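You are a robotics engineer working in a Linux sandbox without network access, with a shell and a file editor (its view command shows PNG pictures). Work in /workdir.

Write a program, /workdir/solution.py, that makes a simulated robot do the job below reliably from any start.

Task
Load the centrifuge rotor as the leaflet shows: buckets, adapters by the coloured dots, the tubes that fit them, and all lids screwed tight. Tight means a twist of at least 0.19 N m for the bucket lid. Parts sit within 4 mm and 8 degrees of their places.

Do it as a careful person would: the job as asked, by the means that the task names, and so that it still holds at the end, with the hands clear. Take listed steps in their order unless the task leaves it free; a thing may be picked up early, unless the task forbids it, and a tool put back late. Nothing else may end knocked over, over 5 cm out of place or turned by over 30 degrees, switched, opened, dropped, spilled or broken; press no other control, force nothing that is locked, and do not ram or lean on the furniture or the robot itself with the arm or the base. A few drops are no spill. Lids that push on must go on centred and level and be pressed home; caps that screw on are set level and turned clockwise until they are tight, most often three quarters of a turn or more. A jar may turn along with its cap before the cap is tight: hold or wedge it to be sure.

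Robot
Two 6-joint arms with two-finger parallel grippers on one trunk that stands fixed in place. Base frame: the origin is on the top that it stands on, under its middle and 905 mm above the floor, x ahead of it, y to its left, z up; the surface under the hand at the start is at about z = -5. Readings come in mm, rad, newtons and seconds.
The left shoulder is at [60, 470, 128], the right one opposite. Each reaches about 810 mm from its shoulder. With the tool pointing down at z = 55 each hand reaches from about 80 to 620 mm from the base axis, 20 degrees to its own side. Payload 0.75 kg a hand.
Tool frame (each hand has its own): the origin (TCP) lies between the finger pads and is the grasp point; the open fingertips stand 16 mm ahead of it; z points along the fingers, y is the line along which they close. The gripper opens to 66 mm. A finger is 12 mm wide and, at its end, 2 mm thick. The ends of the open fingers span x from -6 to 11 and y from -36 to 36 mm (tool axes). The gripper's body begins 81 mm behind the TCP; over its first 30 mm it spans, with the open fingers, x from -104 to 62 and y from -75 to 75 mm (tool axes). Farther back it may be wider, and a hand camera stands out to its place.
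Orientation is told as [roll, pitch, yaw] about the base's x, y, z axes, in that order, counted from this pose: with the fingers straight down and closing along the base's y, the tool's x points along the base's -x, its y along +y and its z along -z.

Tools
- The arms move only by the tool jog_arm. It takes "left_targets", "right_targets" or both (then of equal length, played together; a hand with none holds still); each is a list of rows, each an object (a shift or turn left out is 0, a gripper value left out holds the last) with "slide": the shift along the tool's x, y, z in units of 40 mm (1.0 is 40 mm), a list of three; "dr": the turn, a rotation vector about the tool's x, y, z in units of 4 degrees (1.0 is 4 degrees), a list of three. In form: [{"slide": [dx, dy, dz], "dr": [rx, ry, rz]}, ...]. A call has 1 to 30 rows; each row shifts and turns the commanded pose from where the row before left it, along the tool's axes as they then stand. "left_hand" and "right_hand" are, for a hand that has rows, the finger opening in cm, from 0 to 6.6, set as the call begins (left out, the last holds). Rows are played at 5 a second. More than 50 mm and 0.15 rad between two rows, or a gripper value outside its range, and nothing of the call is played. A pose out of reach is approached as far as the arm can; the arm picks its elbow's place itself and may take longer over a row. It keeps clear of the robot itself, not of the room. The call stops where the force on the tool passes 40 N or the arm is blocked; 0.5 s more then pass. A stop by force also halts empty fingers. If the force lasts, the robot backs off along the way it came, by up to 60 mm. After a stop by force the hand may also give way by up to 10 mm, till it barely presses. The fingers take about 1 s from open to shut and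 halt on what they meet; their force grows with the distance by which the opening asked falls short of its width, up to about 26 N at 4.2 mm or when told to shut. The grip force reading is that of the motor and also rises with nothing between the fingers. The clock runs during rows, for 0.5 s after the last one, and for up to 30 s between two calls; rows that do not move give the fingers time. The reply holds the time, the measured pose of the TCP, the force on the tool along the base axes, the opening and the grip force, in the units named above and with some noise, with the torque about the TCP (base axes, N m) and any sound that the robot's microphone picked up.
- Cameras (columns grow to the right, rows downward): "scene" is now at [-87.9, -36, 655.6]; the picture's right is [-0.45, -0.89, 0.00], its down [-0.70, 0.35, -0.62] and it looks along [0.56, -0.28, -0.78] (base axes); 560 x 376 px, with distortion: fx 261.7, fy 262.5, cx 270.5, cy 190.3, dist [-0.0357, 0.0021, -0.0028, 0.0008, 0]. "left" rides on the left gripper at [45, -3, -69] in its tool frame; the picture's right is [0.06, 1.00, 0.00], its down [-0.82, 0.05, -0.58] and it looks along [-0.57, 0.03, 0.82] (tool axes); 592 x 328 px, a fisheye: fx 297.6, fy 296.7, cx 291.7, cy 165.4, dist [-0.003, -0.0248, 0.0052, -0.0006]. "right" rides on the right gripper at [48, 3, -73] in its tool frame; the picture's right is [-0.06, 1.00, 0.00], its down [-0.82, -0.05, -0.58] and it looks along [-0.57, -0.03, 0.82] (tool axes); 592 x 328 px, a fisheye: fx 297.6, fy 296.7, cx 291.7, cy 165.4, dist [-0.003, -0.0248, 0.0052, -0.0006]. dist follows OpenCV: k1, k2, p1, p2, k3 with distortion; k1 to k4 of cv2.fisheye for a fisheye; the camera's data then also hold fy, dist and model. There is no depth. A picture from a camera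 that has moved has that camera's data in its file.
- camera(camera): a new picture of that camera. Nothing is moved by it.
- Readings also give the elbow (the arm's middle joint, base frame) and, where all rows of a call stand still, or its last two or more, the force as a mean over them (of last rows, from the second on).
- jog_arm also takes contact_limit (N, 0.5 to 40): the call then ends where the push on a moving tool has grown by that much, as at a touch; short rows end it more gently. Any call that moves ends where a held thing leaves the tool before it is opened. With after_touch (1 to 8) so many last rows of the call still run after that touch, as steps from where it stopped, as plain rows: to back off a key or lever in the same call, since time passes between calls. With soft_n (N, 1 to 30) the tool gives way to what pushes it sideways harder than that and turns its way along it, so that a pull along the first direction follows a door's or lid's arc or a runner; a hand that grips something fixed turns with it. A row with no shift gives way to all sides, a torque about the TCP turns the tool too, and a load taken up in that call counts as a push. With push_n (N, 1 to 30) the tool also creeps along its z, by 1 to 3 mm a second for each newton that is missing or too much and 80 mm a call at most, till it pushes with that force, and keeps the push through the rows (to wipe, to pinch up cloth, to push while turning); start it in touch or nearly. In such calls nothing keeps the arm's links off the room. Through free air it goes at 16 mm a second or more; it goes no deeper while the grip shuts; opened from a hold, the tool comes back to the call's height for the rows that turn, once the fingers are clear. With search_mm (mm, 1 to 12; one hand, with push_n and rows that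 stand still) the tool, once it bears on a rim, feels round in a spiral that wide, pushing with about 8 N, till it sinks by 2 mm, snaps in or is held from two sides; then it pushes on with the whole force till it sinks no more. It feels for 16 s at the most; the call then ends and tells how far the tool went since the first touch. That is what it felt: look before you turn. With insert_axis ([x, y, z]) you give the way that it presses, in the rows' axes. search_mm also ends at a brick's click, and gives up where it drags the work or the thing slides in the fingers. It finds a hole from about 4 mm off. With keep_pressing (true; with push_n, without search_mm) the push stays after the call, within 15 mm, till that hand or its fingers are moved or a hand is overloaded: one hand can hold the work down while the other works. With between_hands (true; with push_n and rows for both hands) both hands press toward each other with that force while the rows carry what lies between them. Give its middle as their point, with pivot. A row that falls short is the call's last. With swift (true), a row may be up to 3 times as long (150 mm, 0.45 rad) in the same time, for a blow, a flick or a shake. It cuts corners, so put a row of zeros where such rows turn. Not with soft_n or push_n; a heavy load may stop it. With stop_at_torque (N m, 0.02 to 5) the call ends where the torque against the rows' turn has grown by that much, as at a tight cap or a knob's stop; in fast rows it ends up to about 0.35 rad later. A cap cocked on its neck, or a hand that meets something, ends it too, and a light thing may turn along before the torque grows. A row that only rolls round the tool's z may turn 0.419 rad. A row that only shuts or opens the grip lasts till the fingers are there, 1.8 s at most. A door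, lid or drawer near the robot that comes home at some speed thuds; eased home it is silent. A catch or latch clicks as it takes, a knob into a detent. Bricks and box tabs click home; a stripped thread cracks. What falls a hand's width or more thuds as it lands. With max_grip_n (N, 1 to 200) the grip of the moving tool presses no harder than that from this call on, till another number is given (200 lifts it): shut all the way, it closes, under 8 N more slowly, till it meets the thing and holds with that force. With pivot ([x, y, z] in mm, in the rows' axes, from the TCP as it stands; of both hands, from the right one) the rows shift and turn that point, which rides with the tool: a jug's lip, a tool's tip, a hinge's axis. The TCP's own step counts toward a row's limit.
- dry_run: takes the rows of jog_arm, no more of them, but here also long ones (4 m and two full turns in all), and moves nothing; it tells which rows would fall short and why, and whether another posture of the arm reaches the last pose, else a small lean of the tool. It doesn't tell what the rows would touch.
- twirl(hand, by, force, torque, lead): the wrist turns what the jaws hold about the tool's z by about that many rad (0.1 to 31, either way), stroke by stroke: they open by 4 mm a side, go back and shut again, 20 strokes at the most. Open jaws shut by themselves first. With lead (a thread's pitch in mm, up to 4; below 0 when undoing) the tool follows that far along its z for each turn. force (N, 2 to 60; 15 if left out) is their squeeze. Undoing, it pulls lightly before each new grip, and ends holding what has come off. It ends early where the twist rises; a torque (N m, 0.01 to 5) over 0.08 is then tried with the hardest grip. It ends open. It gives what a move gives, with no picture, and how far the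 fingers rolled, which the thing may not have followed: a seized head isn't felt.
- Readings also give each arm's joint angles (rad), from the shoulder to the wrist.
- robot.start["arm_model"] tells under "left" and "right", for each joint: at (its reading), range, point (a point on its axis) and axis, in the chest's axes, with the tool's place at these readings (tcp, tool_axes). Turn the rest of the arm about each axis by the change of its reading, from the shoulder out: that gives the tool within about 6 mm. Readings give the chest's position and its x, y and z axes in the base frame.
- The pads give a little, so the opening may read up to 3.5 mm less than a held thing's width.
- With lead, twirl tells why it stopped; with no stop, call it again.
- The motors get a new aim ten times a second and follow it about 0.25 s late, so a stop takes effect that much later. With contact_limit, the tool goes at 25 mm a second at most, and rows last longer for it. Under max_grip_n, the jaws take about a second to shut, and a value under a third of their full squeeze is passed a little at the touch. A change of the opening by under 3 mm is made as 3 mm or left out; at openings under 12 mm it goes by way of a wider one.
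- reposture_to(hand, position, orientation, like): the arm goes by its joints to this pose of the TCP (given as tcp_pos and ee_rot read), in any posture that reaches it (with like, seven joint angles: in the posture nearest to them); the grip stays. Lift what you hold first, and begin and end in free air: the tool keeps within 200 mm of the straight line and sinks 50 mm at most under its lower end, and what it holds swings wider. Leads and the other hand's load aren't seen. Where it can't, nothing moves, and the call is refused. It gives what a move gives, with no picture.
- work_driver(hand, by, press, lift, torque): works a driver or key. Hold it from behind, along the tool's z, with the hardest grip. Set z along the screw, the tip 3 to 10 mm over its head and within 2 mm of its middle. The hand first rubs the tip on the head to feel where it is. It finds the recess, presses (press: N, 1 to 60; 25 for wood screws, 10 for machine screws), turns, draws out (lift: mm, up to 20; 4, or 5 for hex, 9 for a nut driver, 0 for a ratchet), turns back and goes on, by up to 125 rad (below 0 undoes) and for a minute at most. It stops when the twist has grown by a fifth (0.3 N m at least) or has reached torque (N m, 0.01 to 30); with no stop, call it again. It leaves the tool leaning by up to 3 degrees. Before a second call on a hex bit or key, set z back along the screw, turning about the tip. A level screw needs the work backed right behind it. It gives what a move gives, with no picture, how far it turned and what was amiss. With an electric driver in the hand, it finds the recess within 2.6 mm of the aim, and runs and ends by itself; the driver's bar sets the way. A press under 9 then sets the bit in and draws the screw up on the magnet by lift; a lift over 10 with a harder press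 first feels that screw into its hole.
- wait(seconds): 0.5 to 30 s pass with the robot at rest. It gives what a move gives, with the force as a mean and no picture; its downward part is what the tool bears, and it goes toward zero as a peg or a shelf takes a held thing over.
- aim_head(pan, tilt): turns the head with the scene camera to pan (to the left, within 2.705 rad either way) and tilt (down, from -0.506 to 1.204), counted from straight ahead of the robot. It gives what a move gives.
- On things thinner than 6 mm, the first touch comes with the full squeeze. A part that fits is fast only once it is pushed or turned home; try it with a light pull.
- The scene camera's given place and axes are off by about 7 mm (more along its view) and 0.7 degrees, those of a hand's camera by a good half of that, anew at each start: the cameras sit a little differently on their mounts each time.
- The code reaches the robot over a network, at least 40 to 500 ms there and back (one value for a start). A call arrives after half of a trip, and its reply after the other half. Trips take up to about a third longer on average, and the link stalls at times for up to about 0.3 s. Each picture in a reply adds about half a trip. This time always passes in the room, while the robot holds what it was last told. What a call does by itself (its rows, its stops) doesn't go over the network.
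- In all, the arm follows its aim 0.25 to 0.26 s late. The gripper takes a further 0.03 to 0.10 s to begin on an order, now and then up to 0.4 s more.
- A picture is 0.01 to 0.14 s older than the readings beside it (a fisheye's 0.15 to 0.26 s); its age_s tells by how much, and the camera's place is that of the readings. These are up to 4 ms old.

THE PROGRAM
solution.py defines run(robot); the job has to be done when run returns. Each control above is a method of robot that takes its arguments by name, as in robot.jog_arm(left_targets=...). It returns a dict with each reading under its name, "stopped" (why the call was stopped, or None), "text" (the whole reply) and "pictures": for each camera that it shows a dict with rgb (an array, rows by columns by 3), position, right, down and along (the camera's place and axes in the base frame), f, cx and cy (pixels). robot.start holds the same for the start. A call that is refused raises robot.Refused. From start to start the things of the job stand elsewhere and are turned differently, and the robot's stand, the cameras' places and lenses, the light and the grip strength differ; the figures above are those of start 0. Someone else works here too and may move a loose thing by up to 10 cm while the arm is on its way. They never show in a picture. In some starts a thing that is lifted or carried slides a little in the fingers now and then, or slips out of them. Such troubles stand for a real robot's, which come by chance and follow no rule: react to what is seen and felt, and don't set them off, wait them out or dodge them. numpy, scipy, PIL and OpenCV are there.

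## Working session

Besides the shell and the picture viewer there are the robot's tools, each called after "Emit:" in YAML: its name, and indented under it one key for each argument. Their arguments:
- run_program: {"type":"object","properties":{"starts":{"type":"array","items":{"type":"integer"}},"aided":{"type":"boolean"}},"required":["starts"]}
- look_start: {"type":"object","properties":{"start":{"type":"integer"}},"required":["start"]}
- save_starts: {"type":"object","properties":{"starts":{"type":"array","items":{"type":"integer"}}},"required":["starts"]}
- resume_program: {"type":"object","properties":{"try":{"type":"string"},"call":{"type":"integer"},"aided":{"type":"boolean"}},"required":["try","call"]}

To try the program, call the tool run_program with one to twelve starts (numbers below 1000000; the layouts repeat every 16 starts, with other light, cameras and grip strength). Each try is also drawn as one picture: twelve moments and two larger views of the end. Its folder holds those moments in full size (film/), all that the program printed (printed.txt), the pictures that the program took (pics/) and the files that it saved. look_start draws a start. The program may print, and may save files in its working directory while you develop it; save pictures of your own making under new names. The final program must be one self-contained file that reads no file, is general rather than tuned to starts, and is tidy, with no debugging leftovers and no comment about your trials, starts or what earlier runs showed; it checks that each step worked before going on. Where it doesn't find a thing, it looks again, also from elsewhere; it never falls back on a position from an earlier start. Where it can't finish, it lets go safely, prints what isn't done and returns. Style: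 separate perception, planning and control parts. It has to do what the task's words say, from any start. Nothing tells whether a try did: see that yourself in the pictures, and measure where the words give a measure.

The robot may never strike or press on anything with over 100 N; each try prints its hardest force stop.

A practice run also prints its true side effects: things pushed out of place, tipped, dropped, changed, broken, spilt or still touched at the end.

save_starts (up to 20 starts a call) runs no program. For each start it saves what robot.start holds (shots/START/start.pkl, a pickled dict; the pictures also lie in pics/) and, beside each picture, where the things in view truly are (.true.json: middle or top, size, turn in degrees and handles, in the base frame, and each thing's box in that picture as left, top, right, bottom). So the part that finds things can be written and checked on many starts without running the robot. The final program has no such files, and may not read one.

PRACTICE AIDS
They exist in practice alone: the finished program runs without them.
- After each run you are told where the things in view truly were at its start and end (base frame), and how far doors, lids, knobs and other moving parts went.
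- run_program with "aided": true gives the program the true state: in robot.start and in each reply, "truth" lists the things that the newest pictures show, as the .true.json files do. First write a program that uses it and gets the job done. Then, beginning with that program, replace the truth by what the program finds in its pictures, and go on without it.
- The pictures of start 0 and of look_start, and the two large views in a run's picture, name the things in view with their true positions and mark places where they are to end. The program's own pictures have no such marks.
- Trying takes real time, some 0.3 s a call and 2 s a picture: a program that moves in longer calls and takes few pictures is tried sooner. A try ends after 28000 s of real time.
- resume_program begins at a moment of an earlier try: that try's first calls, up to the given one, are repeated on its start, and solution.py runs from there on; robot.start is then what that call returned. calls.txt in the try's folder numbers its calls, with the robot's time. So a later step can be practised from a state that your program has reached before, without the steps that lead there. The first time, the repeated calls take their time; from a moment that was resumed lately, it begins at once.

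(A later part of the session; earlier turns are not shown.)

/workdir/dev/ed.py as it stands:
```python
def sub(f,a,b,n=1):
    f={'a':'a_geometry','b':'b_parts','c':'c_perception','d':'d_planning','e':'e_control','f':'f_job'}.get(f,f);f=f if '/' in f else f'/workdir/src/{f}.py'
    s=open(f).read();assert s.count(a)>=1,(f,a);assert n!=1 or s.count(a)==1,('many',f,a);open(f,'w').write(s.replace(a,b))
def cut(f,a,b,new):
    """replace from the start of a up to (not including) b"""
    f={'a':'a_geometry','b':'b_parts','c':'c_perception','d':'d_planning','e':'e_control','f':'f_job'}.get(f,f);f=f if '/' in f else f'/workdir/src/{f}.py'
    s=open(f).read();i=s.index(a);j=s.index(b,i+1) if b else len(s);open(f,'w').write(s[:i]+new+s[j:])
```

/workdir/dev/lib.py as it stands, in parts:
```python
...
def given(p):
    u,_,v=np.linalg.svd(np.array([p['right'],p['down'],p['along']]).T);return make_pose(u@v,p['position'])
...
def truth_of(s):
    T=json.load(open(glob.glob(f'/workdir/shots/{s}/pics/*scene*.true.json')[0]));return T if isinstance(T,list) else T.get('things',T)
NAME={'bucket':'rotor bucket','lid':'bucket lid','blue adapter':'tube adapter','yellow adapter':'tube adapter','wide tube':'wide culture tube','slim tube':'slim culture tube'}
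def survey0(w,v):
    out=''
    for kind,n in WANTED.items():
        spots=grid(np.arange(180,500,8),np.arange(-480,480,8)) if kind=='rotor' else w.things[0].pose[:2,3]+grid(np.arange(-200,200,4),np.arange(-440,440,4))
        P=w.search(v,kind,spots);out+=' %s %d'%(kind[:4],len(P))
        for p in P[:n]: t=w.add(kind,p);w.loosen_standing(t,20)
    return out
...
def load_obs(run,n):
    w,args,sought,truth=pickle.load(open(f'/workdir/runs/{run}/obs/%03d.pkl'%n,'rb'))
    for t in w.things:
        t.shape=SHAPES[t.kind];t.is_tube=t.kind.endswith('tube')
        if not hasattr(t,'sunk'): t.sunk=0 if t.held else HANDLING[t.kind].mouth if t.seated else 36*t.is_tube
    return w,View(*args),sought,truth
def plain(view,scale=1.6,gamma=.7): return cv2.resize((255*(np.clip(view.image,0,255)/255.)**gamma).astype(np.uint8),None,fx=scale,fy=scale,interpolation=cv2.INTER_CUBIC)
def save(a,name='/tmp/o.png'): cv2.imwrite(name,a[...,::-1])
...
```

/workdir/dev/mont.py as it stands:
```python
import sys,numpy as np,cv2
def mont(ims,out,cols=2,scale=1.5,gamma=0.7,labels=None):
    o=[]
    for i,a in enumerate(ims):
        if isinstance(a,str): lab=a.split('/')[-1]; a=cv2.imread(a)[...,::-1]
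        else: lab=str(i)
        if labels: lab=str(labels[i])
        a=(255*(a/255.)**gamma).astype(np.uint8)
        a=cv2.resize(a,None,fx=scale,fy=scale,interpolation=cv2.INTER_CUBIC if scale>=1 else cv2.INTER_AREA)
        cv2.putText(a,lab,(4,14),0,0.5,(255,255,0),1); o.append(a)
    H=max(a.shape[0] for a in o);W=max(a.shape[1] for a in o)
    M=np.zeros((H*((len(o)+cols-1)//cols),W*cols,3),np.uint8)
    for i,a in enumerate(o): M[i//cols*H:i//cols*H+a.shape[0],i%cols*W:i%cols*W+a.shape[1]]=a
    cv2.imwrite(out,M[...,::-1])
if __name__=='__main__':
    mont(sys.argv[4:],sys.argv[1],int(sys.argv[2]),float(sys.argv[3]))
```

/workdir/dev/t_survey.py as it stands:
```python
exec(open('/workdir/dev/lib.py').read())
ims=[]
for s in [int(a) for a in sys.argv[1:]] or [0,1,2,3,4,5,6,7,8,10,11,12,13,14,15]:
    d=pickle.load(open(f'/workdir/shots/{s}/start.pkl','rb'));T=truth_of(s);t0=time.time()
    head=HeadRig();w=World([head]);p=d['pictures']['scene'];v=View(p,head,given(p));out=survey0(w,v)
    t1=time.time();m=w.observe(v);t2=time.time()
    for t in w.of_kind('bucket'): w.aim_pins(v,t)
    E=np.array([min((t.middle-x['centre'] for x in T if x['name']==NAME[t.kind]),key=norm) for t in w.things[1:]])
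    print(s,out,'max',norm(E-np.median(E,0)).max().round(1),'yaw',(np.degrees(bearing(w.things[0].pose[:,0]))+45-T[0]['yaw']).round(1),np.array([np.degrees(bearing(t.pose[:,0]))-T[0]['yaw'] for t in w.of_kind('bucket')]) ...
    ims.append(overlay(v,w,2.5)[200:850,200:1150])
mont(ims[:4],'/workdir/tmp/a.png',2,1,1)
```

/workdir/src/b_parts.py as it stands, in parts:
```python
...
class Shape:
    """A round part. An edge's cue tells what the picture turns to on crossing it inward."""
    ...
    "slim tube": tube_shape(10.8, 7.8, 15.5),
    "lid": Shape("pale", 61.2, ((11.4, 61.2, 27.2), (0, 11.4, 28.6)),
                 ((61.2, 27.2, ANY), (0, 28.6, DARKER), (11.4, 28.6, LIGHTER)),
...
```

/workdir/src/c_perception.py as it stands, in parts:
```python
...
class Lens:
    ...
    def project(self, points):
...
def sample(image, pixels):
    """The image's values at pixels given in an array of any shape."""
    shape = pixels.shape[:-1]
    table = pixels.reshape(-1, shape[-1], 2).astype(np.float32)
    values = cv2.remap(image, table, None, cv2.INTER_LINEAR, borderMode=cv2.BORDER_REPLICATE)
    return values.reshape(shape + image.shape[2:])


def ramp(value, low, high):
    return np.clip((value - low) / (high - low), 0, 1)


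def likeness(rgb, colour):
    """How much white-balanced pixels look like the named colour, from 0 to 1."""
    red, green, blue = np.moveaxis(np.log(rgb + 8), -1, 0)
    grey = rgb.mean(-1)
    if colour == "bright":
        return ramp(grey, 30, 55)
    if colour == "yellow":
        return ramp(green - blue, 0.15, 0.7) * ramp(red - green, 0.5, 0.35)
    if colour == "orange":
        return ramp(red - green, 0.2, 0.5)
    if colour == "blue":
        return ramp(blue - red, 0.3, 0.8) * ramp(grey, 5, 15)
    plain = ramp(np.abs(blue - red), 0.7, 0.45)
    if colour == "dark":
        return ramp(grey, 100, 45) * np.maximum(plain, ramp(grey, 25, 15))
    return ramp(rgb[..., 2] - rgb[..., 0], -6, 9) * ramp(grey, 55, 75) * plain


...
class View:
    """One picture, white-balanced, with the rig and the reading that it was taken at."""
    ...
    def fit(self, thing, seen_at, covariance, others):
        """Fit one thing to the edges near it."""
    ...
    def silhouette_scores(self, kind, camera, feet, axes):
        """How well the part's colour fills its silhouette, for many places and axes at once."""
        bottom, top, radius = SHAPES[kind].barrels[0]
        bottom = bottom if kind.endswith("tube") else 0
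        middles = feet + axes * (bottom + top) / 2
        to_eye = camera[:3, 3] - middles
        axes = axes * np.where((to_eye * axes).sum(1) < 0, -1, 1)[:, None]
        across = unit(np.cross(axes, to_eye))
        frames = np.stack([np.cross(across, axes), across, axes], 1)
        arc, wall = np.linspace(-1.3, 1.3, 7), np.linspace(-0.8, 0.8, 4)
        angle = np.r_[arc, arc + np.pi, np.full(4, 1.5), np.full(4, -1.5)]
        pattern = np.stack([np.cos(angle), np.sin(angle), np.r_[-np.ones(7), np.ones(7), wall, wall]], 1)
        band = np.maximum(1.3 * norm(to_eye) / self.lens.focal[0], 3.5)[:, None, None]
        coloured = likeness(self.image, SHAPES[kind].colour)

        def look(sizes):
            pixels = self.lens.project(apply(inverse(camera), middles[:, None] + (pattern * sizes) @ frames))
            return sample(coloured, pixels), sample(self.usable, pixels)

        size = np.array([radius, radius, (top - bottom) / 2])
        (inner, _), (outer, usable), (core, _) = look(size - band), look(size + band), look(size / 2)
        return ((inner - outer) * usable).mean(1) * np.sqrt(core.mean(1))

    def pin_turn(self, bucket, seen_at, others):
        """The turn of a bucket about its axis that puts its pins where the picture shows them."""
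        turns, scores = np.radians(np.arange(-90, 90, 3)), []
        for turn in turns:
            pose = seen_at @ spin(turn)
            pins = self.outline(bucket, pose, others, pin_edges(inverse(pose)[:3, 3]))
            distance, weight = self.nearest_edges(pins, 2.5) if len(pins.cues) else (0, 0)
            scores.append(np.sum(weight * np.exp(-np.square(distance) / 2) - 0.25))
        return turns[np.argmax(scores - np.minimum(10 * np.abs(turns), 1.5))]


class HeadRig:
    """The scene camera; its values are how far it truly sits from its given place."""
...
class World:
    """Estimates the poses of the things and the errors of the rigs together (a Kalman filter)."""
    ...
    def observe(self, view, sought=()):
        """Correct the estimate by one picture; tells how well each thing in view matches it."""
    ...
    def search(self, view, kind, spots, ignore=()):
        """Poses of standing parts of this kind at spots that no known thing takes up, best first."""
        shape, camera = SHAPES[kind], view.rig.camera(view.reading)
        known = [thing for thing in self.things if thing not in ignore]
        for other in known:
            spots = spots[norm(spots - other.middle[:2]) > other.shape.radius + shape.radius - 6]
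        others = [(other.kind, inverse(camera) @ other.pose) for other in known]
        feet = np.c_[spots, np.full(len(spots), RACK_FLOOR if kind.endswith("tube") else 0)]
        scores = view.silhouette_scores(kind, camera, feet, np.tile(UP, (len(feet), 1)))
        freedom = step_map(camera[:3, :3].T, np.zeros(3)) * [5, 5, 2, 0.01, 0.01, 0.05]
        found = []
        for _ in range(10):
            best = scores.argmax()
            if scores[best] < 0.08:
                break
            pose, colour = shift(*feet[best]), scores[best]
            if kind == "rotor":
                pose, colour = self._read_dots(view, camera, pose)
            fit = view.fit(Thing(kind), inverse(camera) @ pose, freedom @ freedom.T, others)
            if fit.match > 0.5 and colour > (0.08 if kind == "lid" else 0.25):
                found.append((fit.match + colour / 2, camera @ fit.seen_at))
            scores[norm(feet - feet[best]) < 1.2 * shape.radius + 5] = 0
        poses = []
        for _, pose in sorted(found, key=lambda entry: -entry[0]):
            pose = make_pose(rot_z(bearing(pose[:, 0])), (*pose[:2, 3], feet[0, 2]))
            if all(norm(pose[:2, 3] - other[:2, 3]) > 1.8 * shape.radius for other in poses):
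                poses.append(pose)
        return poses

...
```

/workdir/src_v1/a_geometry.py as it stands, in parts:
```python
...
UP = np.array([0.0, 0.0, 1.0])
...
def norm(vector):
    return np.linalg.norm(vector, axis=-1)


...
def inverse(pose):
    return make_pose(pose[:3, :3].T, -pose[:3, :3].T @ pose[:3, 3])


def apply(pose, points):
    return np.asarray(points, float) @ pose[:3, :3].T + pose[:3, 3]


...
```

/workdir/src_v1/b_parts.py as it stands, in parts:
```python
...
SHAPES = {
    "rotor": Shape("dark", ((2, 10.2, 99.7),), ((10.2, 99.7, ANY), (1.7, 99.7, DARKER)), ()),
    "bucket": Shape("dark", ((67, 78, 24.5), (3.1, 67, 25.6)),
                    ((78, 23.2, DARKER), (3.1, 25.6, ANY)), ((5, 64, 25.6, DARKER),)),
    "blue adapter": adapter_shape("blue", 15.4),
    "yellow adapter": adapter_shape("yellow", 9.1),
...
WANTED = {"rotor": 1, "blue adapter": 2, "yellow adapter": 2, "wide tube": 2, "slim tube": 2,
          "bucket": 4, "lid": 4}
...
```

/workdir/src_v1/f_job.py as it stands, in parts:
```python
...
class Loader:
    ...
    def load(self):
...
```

```bash
cd /workdir && cat > dev/t_thresh.py <<'E'
exec(open('/workdir/dev/lib.py').read())
import inspect,os
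REC=[];f0=View.fit
def f(self,thing,*a):
    r=f0(self,thing,*a);L=inspect.currentframe().f_back.f_locals
    if 'colour' in L: REC.append((thing.kind,L['colour'],r.match,r.count,apply(L['camera']@r.seen_at,UP*thing.shape.height/2)))
    return r
View.fit=f;A={k:([],[]) for k in WANTED}
for s in sorted(int(x) for x in os.listdir('/workdir/shots')):
    if not os.path.exists(f'/workdir/shots/{s}/start.pkl'): continue
    d=pickle.load(open(f'/workdir/shots/{s}/start.pkl','rb'));T=truth_of(s);REC.clear()
    head=HeadRig();w=World([head]);p=d['pictures']['scene'];v=View(p,head,given(p));out=survey0(w,v)
    for k in list(WANTED)[1:]:
        best={}
        for kk,c,m,n,P in REC:
            if kk!=k: continue
            D=[(norm(P-x['centre']),i) for i,x in enumerate(T) if x['name']==NAME[k]];dd,i=min(D)
            if dd<32: best[i]=max(best.get(i,(0,)),(m+c/2,c,m,n,s))
            elif dd>60: A[k][1].append((m+c/2,c,m,n,s))
        A[k][0].extend(best.values())
    if len(w.things)<17: print(s,out)
for k,(a,b) in A.items():
    print(k,'true',len(a),*['%.2f/%.2f/%d@%d'%x[1:] for x in sorted(a)[:9]],'\n    false',*['%.2f/%.2f/%d@%d'%x[1:] for x in sorted(b)[::-1][:9]])
E
python3 dev/t_thresh.py; python3 - <<'E'
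import json,glob,pickle
for s in (0,16,32,5,21,37):
    T=json.load(open(glob.glob(f'/workdir/shots/{s}/pics/*scene*.true.json')[0]));T=T if isinstance(T,list) else T['things'];d=pickle.load(open(f'/workdir/shots/{s}/start.pkl','rb'))
    print(s,T[0]['centre'],T[0]['yaw'],d['left_tcp_pos'],d['right_tcp_pos'])
E
```

```text
1  roto 1 blue 2 yell 2 wide 2 slim 0 buck 5 lid 4
2  roto 1 blue 2 yell 2 wide 1 slim 2 buck 5 lid 4
20  roto 1 blue 2 yell 2 wide 2 slim 2 buck 4 lid 3
22  roto 1 blue 2 yell 2 wide 2 slim 2 buck 5 lid 3
24  roto 1 blue 2 yell 2 wide 1 slim 0 buck 5 lid 4
37  roto 1 blue 2 yell 2 wide 2 slim 2 buck 7 lid 3
rotor true 0 
    false
blue adapter true 70 0.68/0.75/123@33 0.77/0.71/122@19 0.60/0.81/122@12 0.70/0.76/123@27 0.68/0.78/122@2 0.71/0.77/121@18 0.70/0.77/122@0 0.65/0.81/122@12 0.66/0.80/122@23 
    false 0.22/0.20/122@19 0.23/0.19/122@33 0.21/0.19/122@13 0.21/0.19/122@11 0.21/0.18/122@4 0.10/0.23/123@27 0.09/0.22/122@11 0.21/0.15/122@0 0.21/0.15/122@2
yellow adapter true 73 0.09/0.06/102@23 0.09/0.07/94@13 0.12/0.14/95@19 0.76/0.94/104@29 0.78/0.94/107@22 0.82/0.93/106@13 0.83/0.95/111@42 0.86/0.93/110@6 0.82/0.96/108@20 
    false 0.18/0.22/118@11 0.17/0.19/118@14 0.18/0.19/118@0 0.18/0.17/118@23 0.18/0.17/118@7 0.11/0.19/118@21 0.21/0.14/118@19 0.11/0.18/118@8 0.17/0.15/118@2
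wide tube true 69 0.40/0.40/66@2 0.79/0.61/65@24 0.60/0.75/66@33 0.54/0.79/66@16 0.72/0.73/66@7 0.70/0.75/66@19 0.79/0.72/66@1 0.73/0.75/66@14 0.70/0.77/66@0 
    false 0.27/0.37/66@37 0.25/0.33/66@29 0.21/0.35/66@16 0.25/0.33/66@15 0.21/0.35/66@0 0.23/0.33/66@29 0.28/0.30/65@15 0.27/0.31/66@28 0.21/0.34/66@20
slim tube true 68 0.70/0.48/61@1 0.78/0.45/63@1 0.59/0.66/63@7 0.58/0.68/63@16 0.51/0.73/61@33 0.64/0.68/63@27 0.61/0.69/63@0 0.68/0.67/61@19 0.64/0.70/61@16 
    false 0.76/0.37/61@2 0.15/0.57/47@11 0.14/0.51/39@0 0.15/0.49/47@1 0.11/0.49/46@31 0.09/0.48/61@28 0.09/0.48/45@3 0.09/0.42/38@23 0.08/0.33/62@1
bucket true 140 0.40/0.65/138@5 0.45/0.64/140@5 0.42/0.66/141@14 0.42/0.66/138@8 0.38/0.69/140@17 0.44/0.66/140@2 0.40/0.69/141@0 0.42/0.68/140@17 0.50/0.64/140@0 
    false 0.31/0.61/137@1 0.28/0.62/128@6 0.32/0.57/139@31 0.27/0.59/135@24 0.24/0.61/129@26 0.30/0.58/140@4 0.30/0.57/127@10 0.29/0.58/134@21 0.28/0.58/134@8
lid true 137 0.30/0.62/115@23 0.29/0.63/115@0 0.28/0.64/114@17 0.13/0.72/114@20 0.26/0.67/115@4 0.26/0.67/114@38 0.13/0.74/116@6 0.17/0.72/114@4 0.22/0.70/115@20 
    false 0.14/0.37/62@1 0.29/0.26/115@18 0.18/0.31/39@20 0.14/0.31/42@12 0.14/0.31/54@4 0.26/0.25/115@2 0.12/0.31/116@31 0.12/0.31/111@1 0.15/0.29/115@8
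0 [300.0, -81.0, 38.0] 5.0 [350.9, 54.7, 231.5] [337.7, -247.4, 233.5]
16 [300.0, -81.0, 40.0] 5.0 [347.0, 75.2, 234.1] [290.2, -204.5, 303.9]
32 [300.0, -81.0, 39.0] 5.0 [346.0, 79.1, 233.2] [316.1, -160.8, 259.1]
5 [317.0, 118.0, 36.0] 4.0 [315.6, 371.2, 256.5] [395.5, -470.5, 204.6]
21 [317.0, 118.0, 38.0] 4.0 [285.4, 307.1, 350.8] [395.6, -470.5, 204.7]
37 [317.0, 118.0, 38.0] 4.0 [291.1, 301.6, 296.6] [395.6, -470.6, 204.8]
```

```bash
cd /workdir && python3 dev/t_survey.py 20 22 24 37
```

```text
20  roto 1 blue 2 yell 2 wide 2 slim 2 buck 4 lid 3 max 9.3 yaw 0.8 [-7. -6. -8.  4.] min match 0.66 1.2 0.2 0.2
22  roto 1 blue 2 yell 2 wide 2 slim 2 buck 5 lid 3 max 8.1 yaw 0.8 [-11.  -1.  -4.  -9.] min match 0.67 1.2 0.2 0.2
24  roto 1 blue 2 yell 2 wide 1 slim 0 buck 5 lid 4 max 7.0 yaw -0.1 [-2. -4. 13.  0.] min match 0.60 1.1 0.2 0.2
37  roto 1 blue 2 yell 2 wide 2 slim 2 buck 7 lid 3 max 7.3 yaw 0.4 [  3. -10.  -9.  -2.] min match 0.73 1.2 0.2 0.2
```

View /workdir/tmp/a.png

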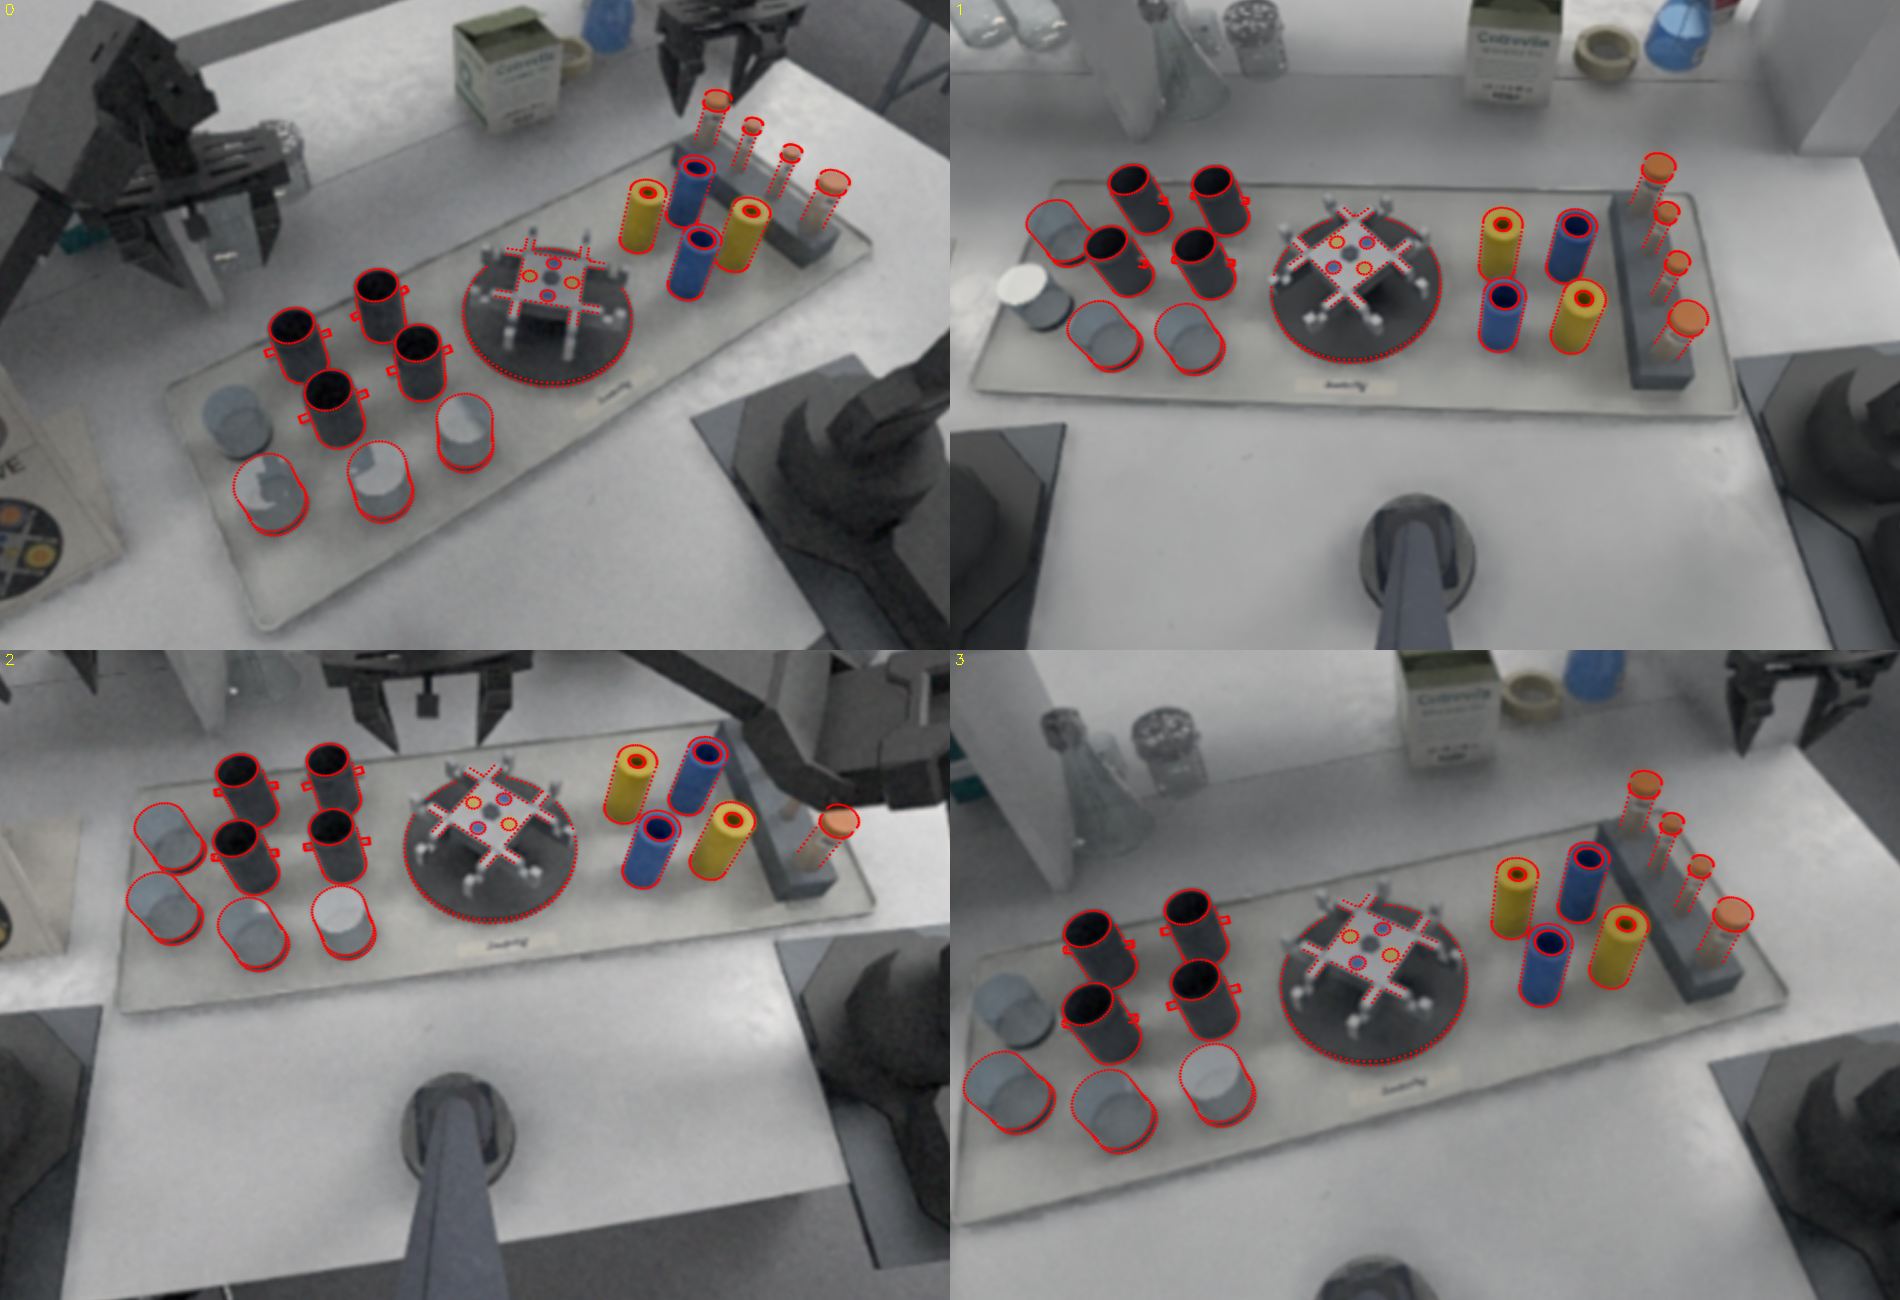

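```bash
cd /workdir && cat > /tmp/t2.py <<'E'
exec(open('/workdir/dev/lib.py').read())
R=[]
for r,n in [('013_start0',53),('013_start0',58),('013_start0',64),('013_start3',72),('013_start3',47),('013_start3',60)]:
    w,v,sought,T=load_obs(r,n);w.observe(v,sought)
    R.append(plain(v,3.5,.55)[0:650,740:1380])
save(np.vstack([np.hstack(R[i:i+3]) for i in (0,3)]))
E
python3 /tmp/t2.py; ls runs/006_start0/pics runs/007_start0/pics runs/005_start0/pics | tr '\n' ' ' | sed 's/[0-9a-z_]*\.json//g' | cut -c1-1500
```

```text
runs/005_start0/pics:  000_left.png  000_right.png  000_scene.png  002_scene.png  009_right.png  013_right.png  015_right.png  025_right.png  030_right.png  033_right.png  039_right.png  045_right.png  047_right.png  057_right.png  062_right.png  066_right.png  073_right.png  075_right.png  078_right.png  087_right.png  093_right.png  096_right.png  103_right.png  109_right.png  111_right.png  120_right.png  124_right.png  142_right.png  runs/006_start0/pics:  097_right.png  110_right.png  112_right.png  115_right.png  117_right.png  119_right.png  121_right.png  123_right.png  147_right.png  150_right.png  runs/007_start0/pics:  152_right.png  204_right.png 
```

View /tmp/o.png

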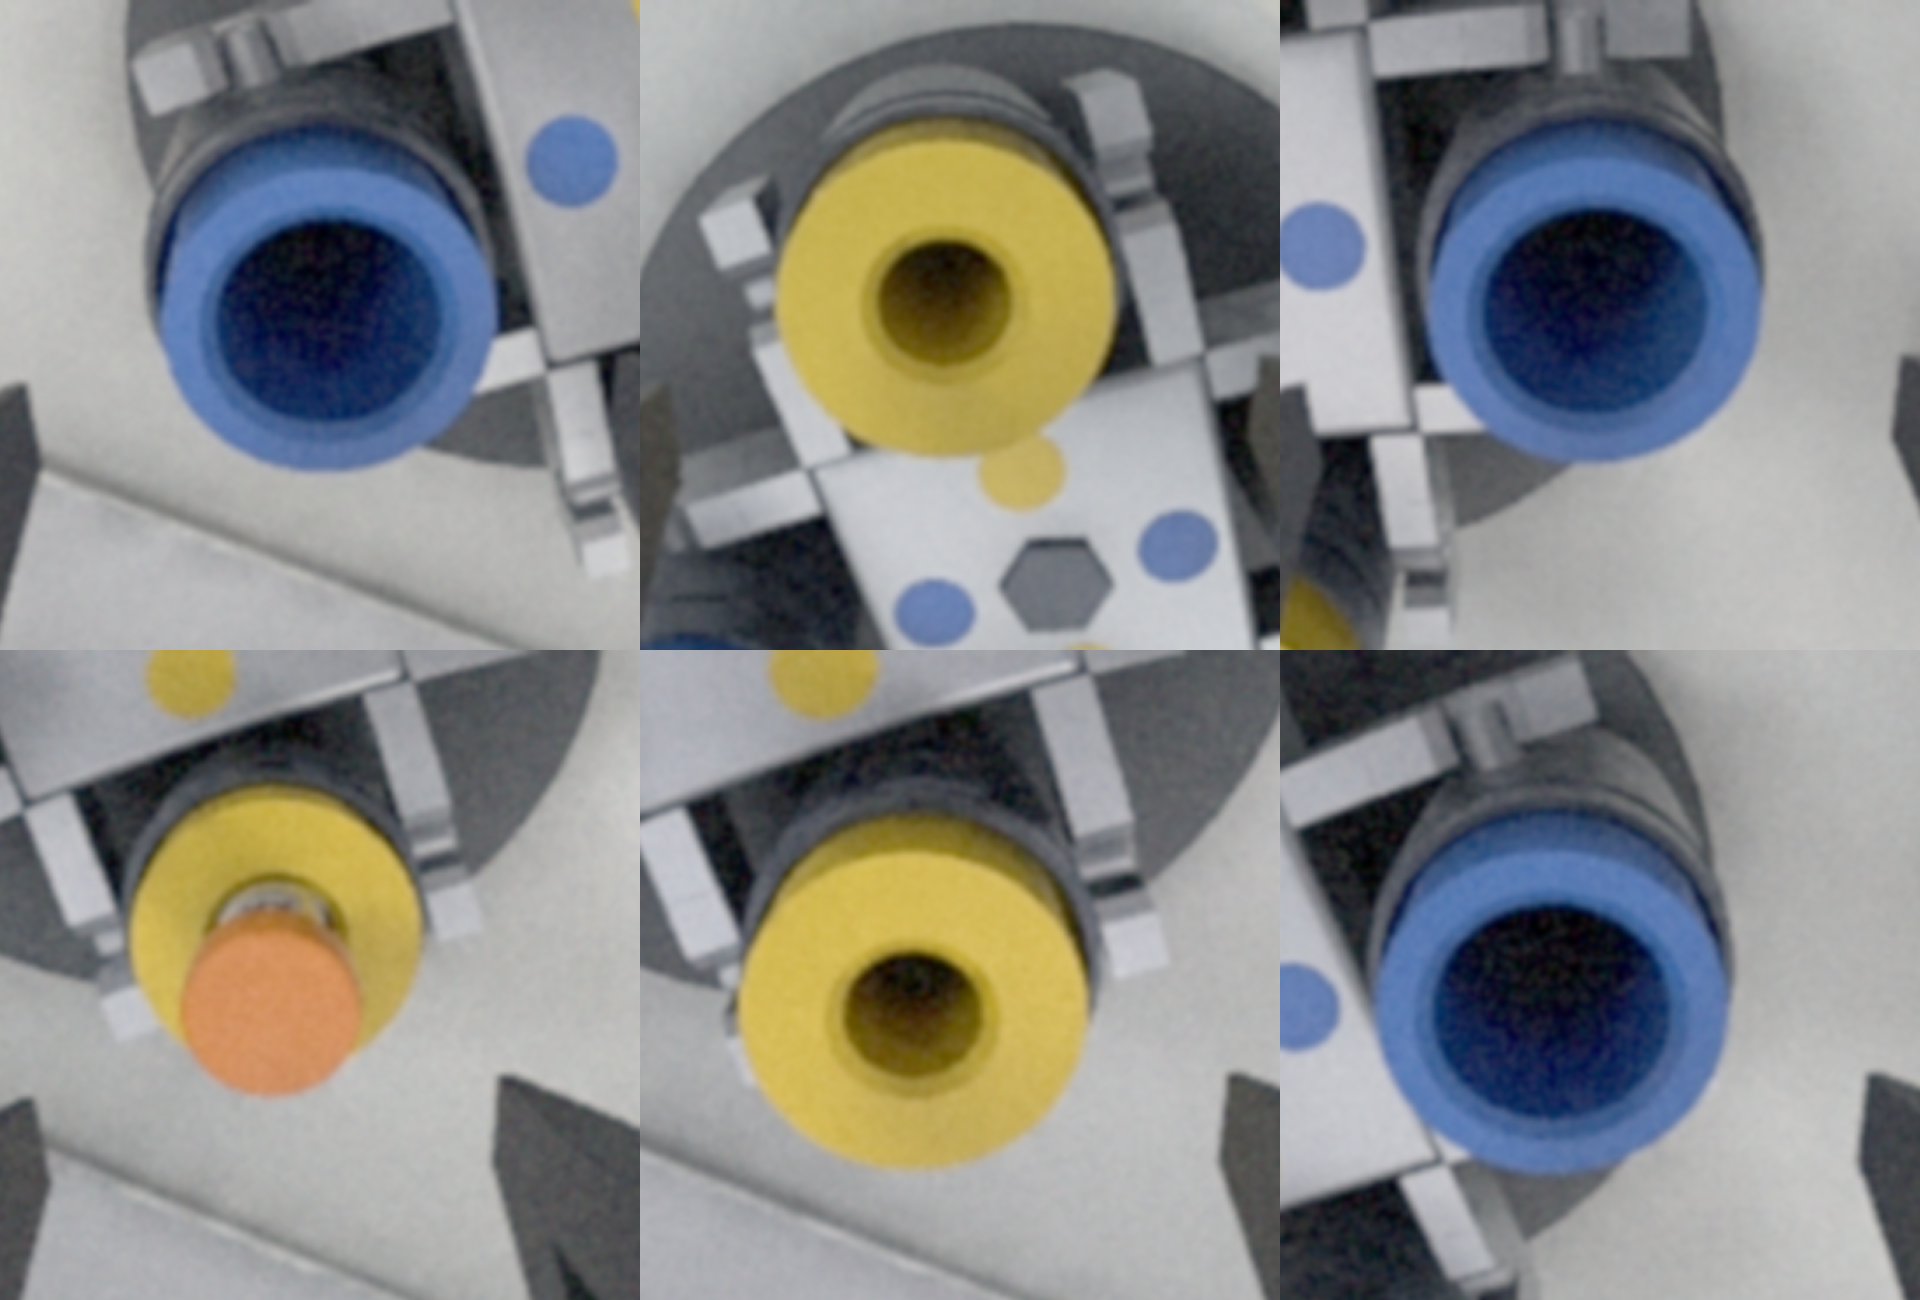

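```bash
cd /workdir && python3 - <<'E'
exec(open('/workdir/dev/ed.py').read())
cut('c','        coloured = likeness(self.image','    def pin_turn','''
        def look(sizes):
            pixels = self.lens.project(apply(inverse(camera), middles[:, None] + (pattern * sizes) @ frames))
            return sample(self.image, pixels), sample(self.usable, pixels)

        size, colour = np.array([radius, radius, (top - bottom) / 2]), SHAPES[kind].colour
        (inner, _), (outer, usable), (core, _) = look(size - band), look(size + band), look(size / 2)
        if colour == "clear":
            step = likeness(inner, colour) * ramp(norm(inner - outer), 6, 26) - 0.45
        else:
            step = likeness(inner, colour) - likeness(outer, colour)
        return (step * usable).mean(1) * np.sqrt(likeness(core, colour).mean(1))

''')
sub('c','return ramp(rgb[..., 2] - rgb[..., 0], -6, 9) * ramp(grey, 55, 75) * plain','return ramp(blue - red, -0.1, -0.01) * ramp(grey, 25, 45) * plain')
sub('b','Shape("pale"','Shape("clear"')
sub('c','if fit.match > 0.5 and colour > (0.08 if kind == "lid" else 0.25):','if fit.match > 0.42 and fit.match + colour > (0.7 if kind == "lid" else 0.95):')
sub('c','for _ in range(10):','for _ in range(16):')
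E
python3 dev/t_thresh.py
```

```text
2  roto 1 blue 2 yell 2 wide 1 slim 2 buck 4 lid 4
18  roto 1 blue 2 yell 2 wide 2 slim 2 buck 4 lid 3
23  roto 1 blue 2 yell 2 wide 2 slim 2 buck 4 lid 3
24  roto 1 blue 2 yell 2 wide 1 slim 0 buck 4 lid 4
rotor true 0 
    false
blue adapter true 70 0.69/0.75/123@33 0.60/0.81/122@12 0.83/0.71/122@19 0.73/0.76/123@27 0.69/0.78/122@2 0.72/0.77/122@0 0.73/0.77/122@0 0.67/0.80/122@23 0.74/0.77/121@18 
    false 0.23/0.20/122@19 0.24/0.19/122@33 0.23/0.19/122@11 0.22/0.19/122@13 0.21/0.18/122@4 0.10/0.23/123@27 0.21/0.17/123@20 0.11/0.22/122@4 0.11/0.21/123@19
yellow adapter true 73 0.08/0.06/102@23 0.09/0.07/94@13 0.12/0.14/95@19 0.78/0.94/104@29 0.80/0.94/107@22 0.83/0.93/106@13 0.86/0.95/111@42 0.83/0.96/108@20 0.89/0.93/110@6 
    false 0.19/0.22/118@11 0.18/0.19/118@14 0.18/0.19/118@0 0.19/0.17/118@23 0.18/0.17/118@7 0.21/0.14/118@19 0.10/0.19/118@21 0.18/0.15/118@2 0.11/0.18/118@8
wide tube true 69 0.38/0.40/66@2 0.81/0.61/65@24 0.60/0.75/66@33 0.54/0.79/66@16 0.73/0.73/66@7 0.71/0.75/66@19 0.79/0.72/66@1 0.70/0.77/66@0 0.75/0.75/66@14 
    false 0.25/0.39/66@30 0.27/0.37/66@37 0.24/0.39/65@18 0.27/0.37/66@32 0.33/0.32/64@10 0.32/0.31/64@26 0.20/0.35/66@16 0.25/0.33/66@15 0.21/0.35/66@0
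slim tube true 68 0.73/0.48/61@1 0.80/0.45/63@1 0.59/0.66/63@7 0.59/0.68/63@16 0.50/0.73/61@33 0.64/0.68/63@27 0.61/0.69/63@0 0.69/0.67/61@19 0.64/0.70/61@16 
    false 0.77/0.37/61@2 0.14/0.57/47@11 0.14/0.49/47@1 0.10/0.49/46@31 0.08/0.48/61@28 0.09/0.25/61@19 0.42/0.00/0@18 0.19/0.00/0@19 0.15/0.00/0@0
bucket true 140 0.40/0.65/138@5 0.45/0.64/140@5 0.42/0.66/141@14 0.42/0.66/138@8 0.38/0.69/140@17 0.40/0.69/141@0 0.45/0.66/140@2 0.43/0.68/140@17 0.50/0.64/140@0 
    false 0.32/0.61/137@1 0.28/0.62/128@6 0.29/0.59/135@24 0.33/0.57/139@31 0.25/0.61/129@26 0.30/0.58/140@4 0.30/0.58/134@21 0.30/0.57/127@10 0.32/0.56/140@16
lid true 140 0.24/0.23/115@23 0.42/0.37/115@27 0.41/0.42/115@18 0.15/0.63/115@0 0.19/0.65/114@17 0.28/0.62/114@32 0.24/0.67/114@14 0.35/0.65/114@29 0.36/0.66/115@16 
    false 0.35/0.45/96@27 0.45/0.40/81@16 0.41/0.40/98@33 0.42/0.39/85@11 0.40/0.40/76@15 0.40/0.38/89@7 0.45/0.35/80@18 0.37/0.38/75@31 0.35/0.37/86@15
```

```bash
cd /workdir && python3 -c "
from PIL import Image
F=['006_start0/pics/110_right','006_start0/pics/112_right','006_start0/pics/115_right','006_start0/pics/121_right','006_start0/pics/150_right','007_start0/pics/204_right']
c=Image.new('RGB',(1980,1500))
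for i,f in enumerate(F): c.paste(Image.open('runs/'+f+'.png').crop((190,0,410,250)).resize((660,750),Image.BICUBIC),(i%3*660,i//3*750))
c.save('/tmp/o.png')"
```

```text
(no output)
```

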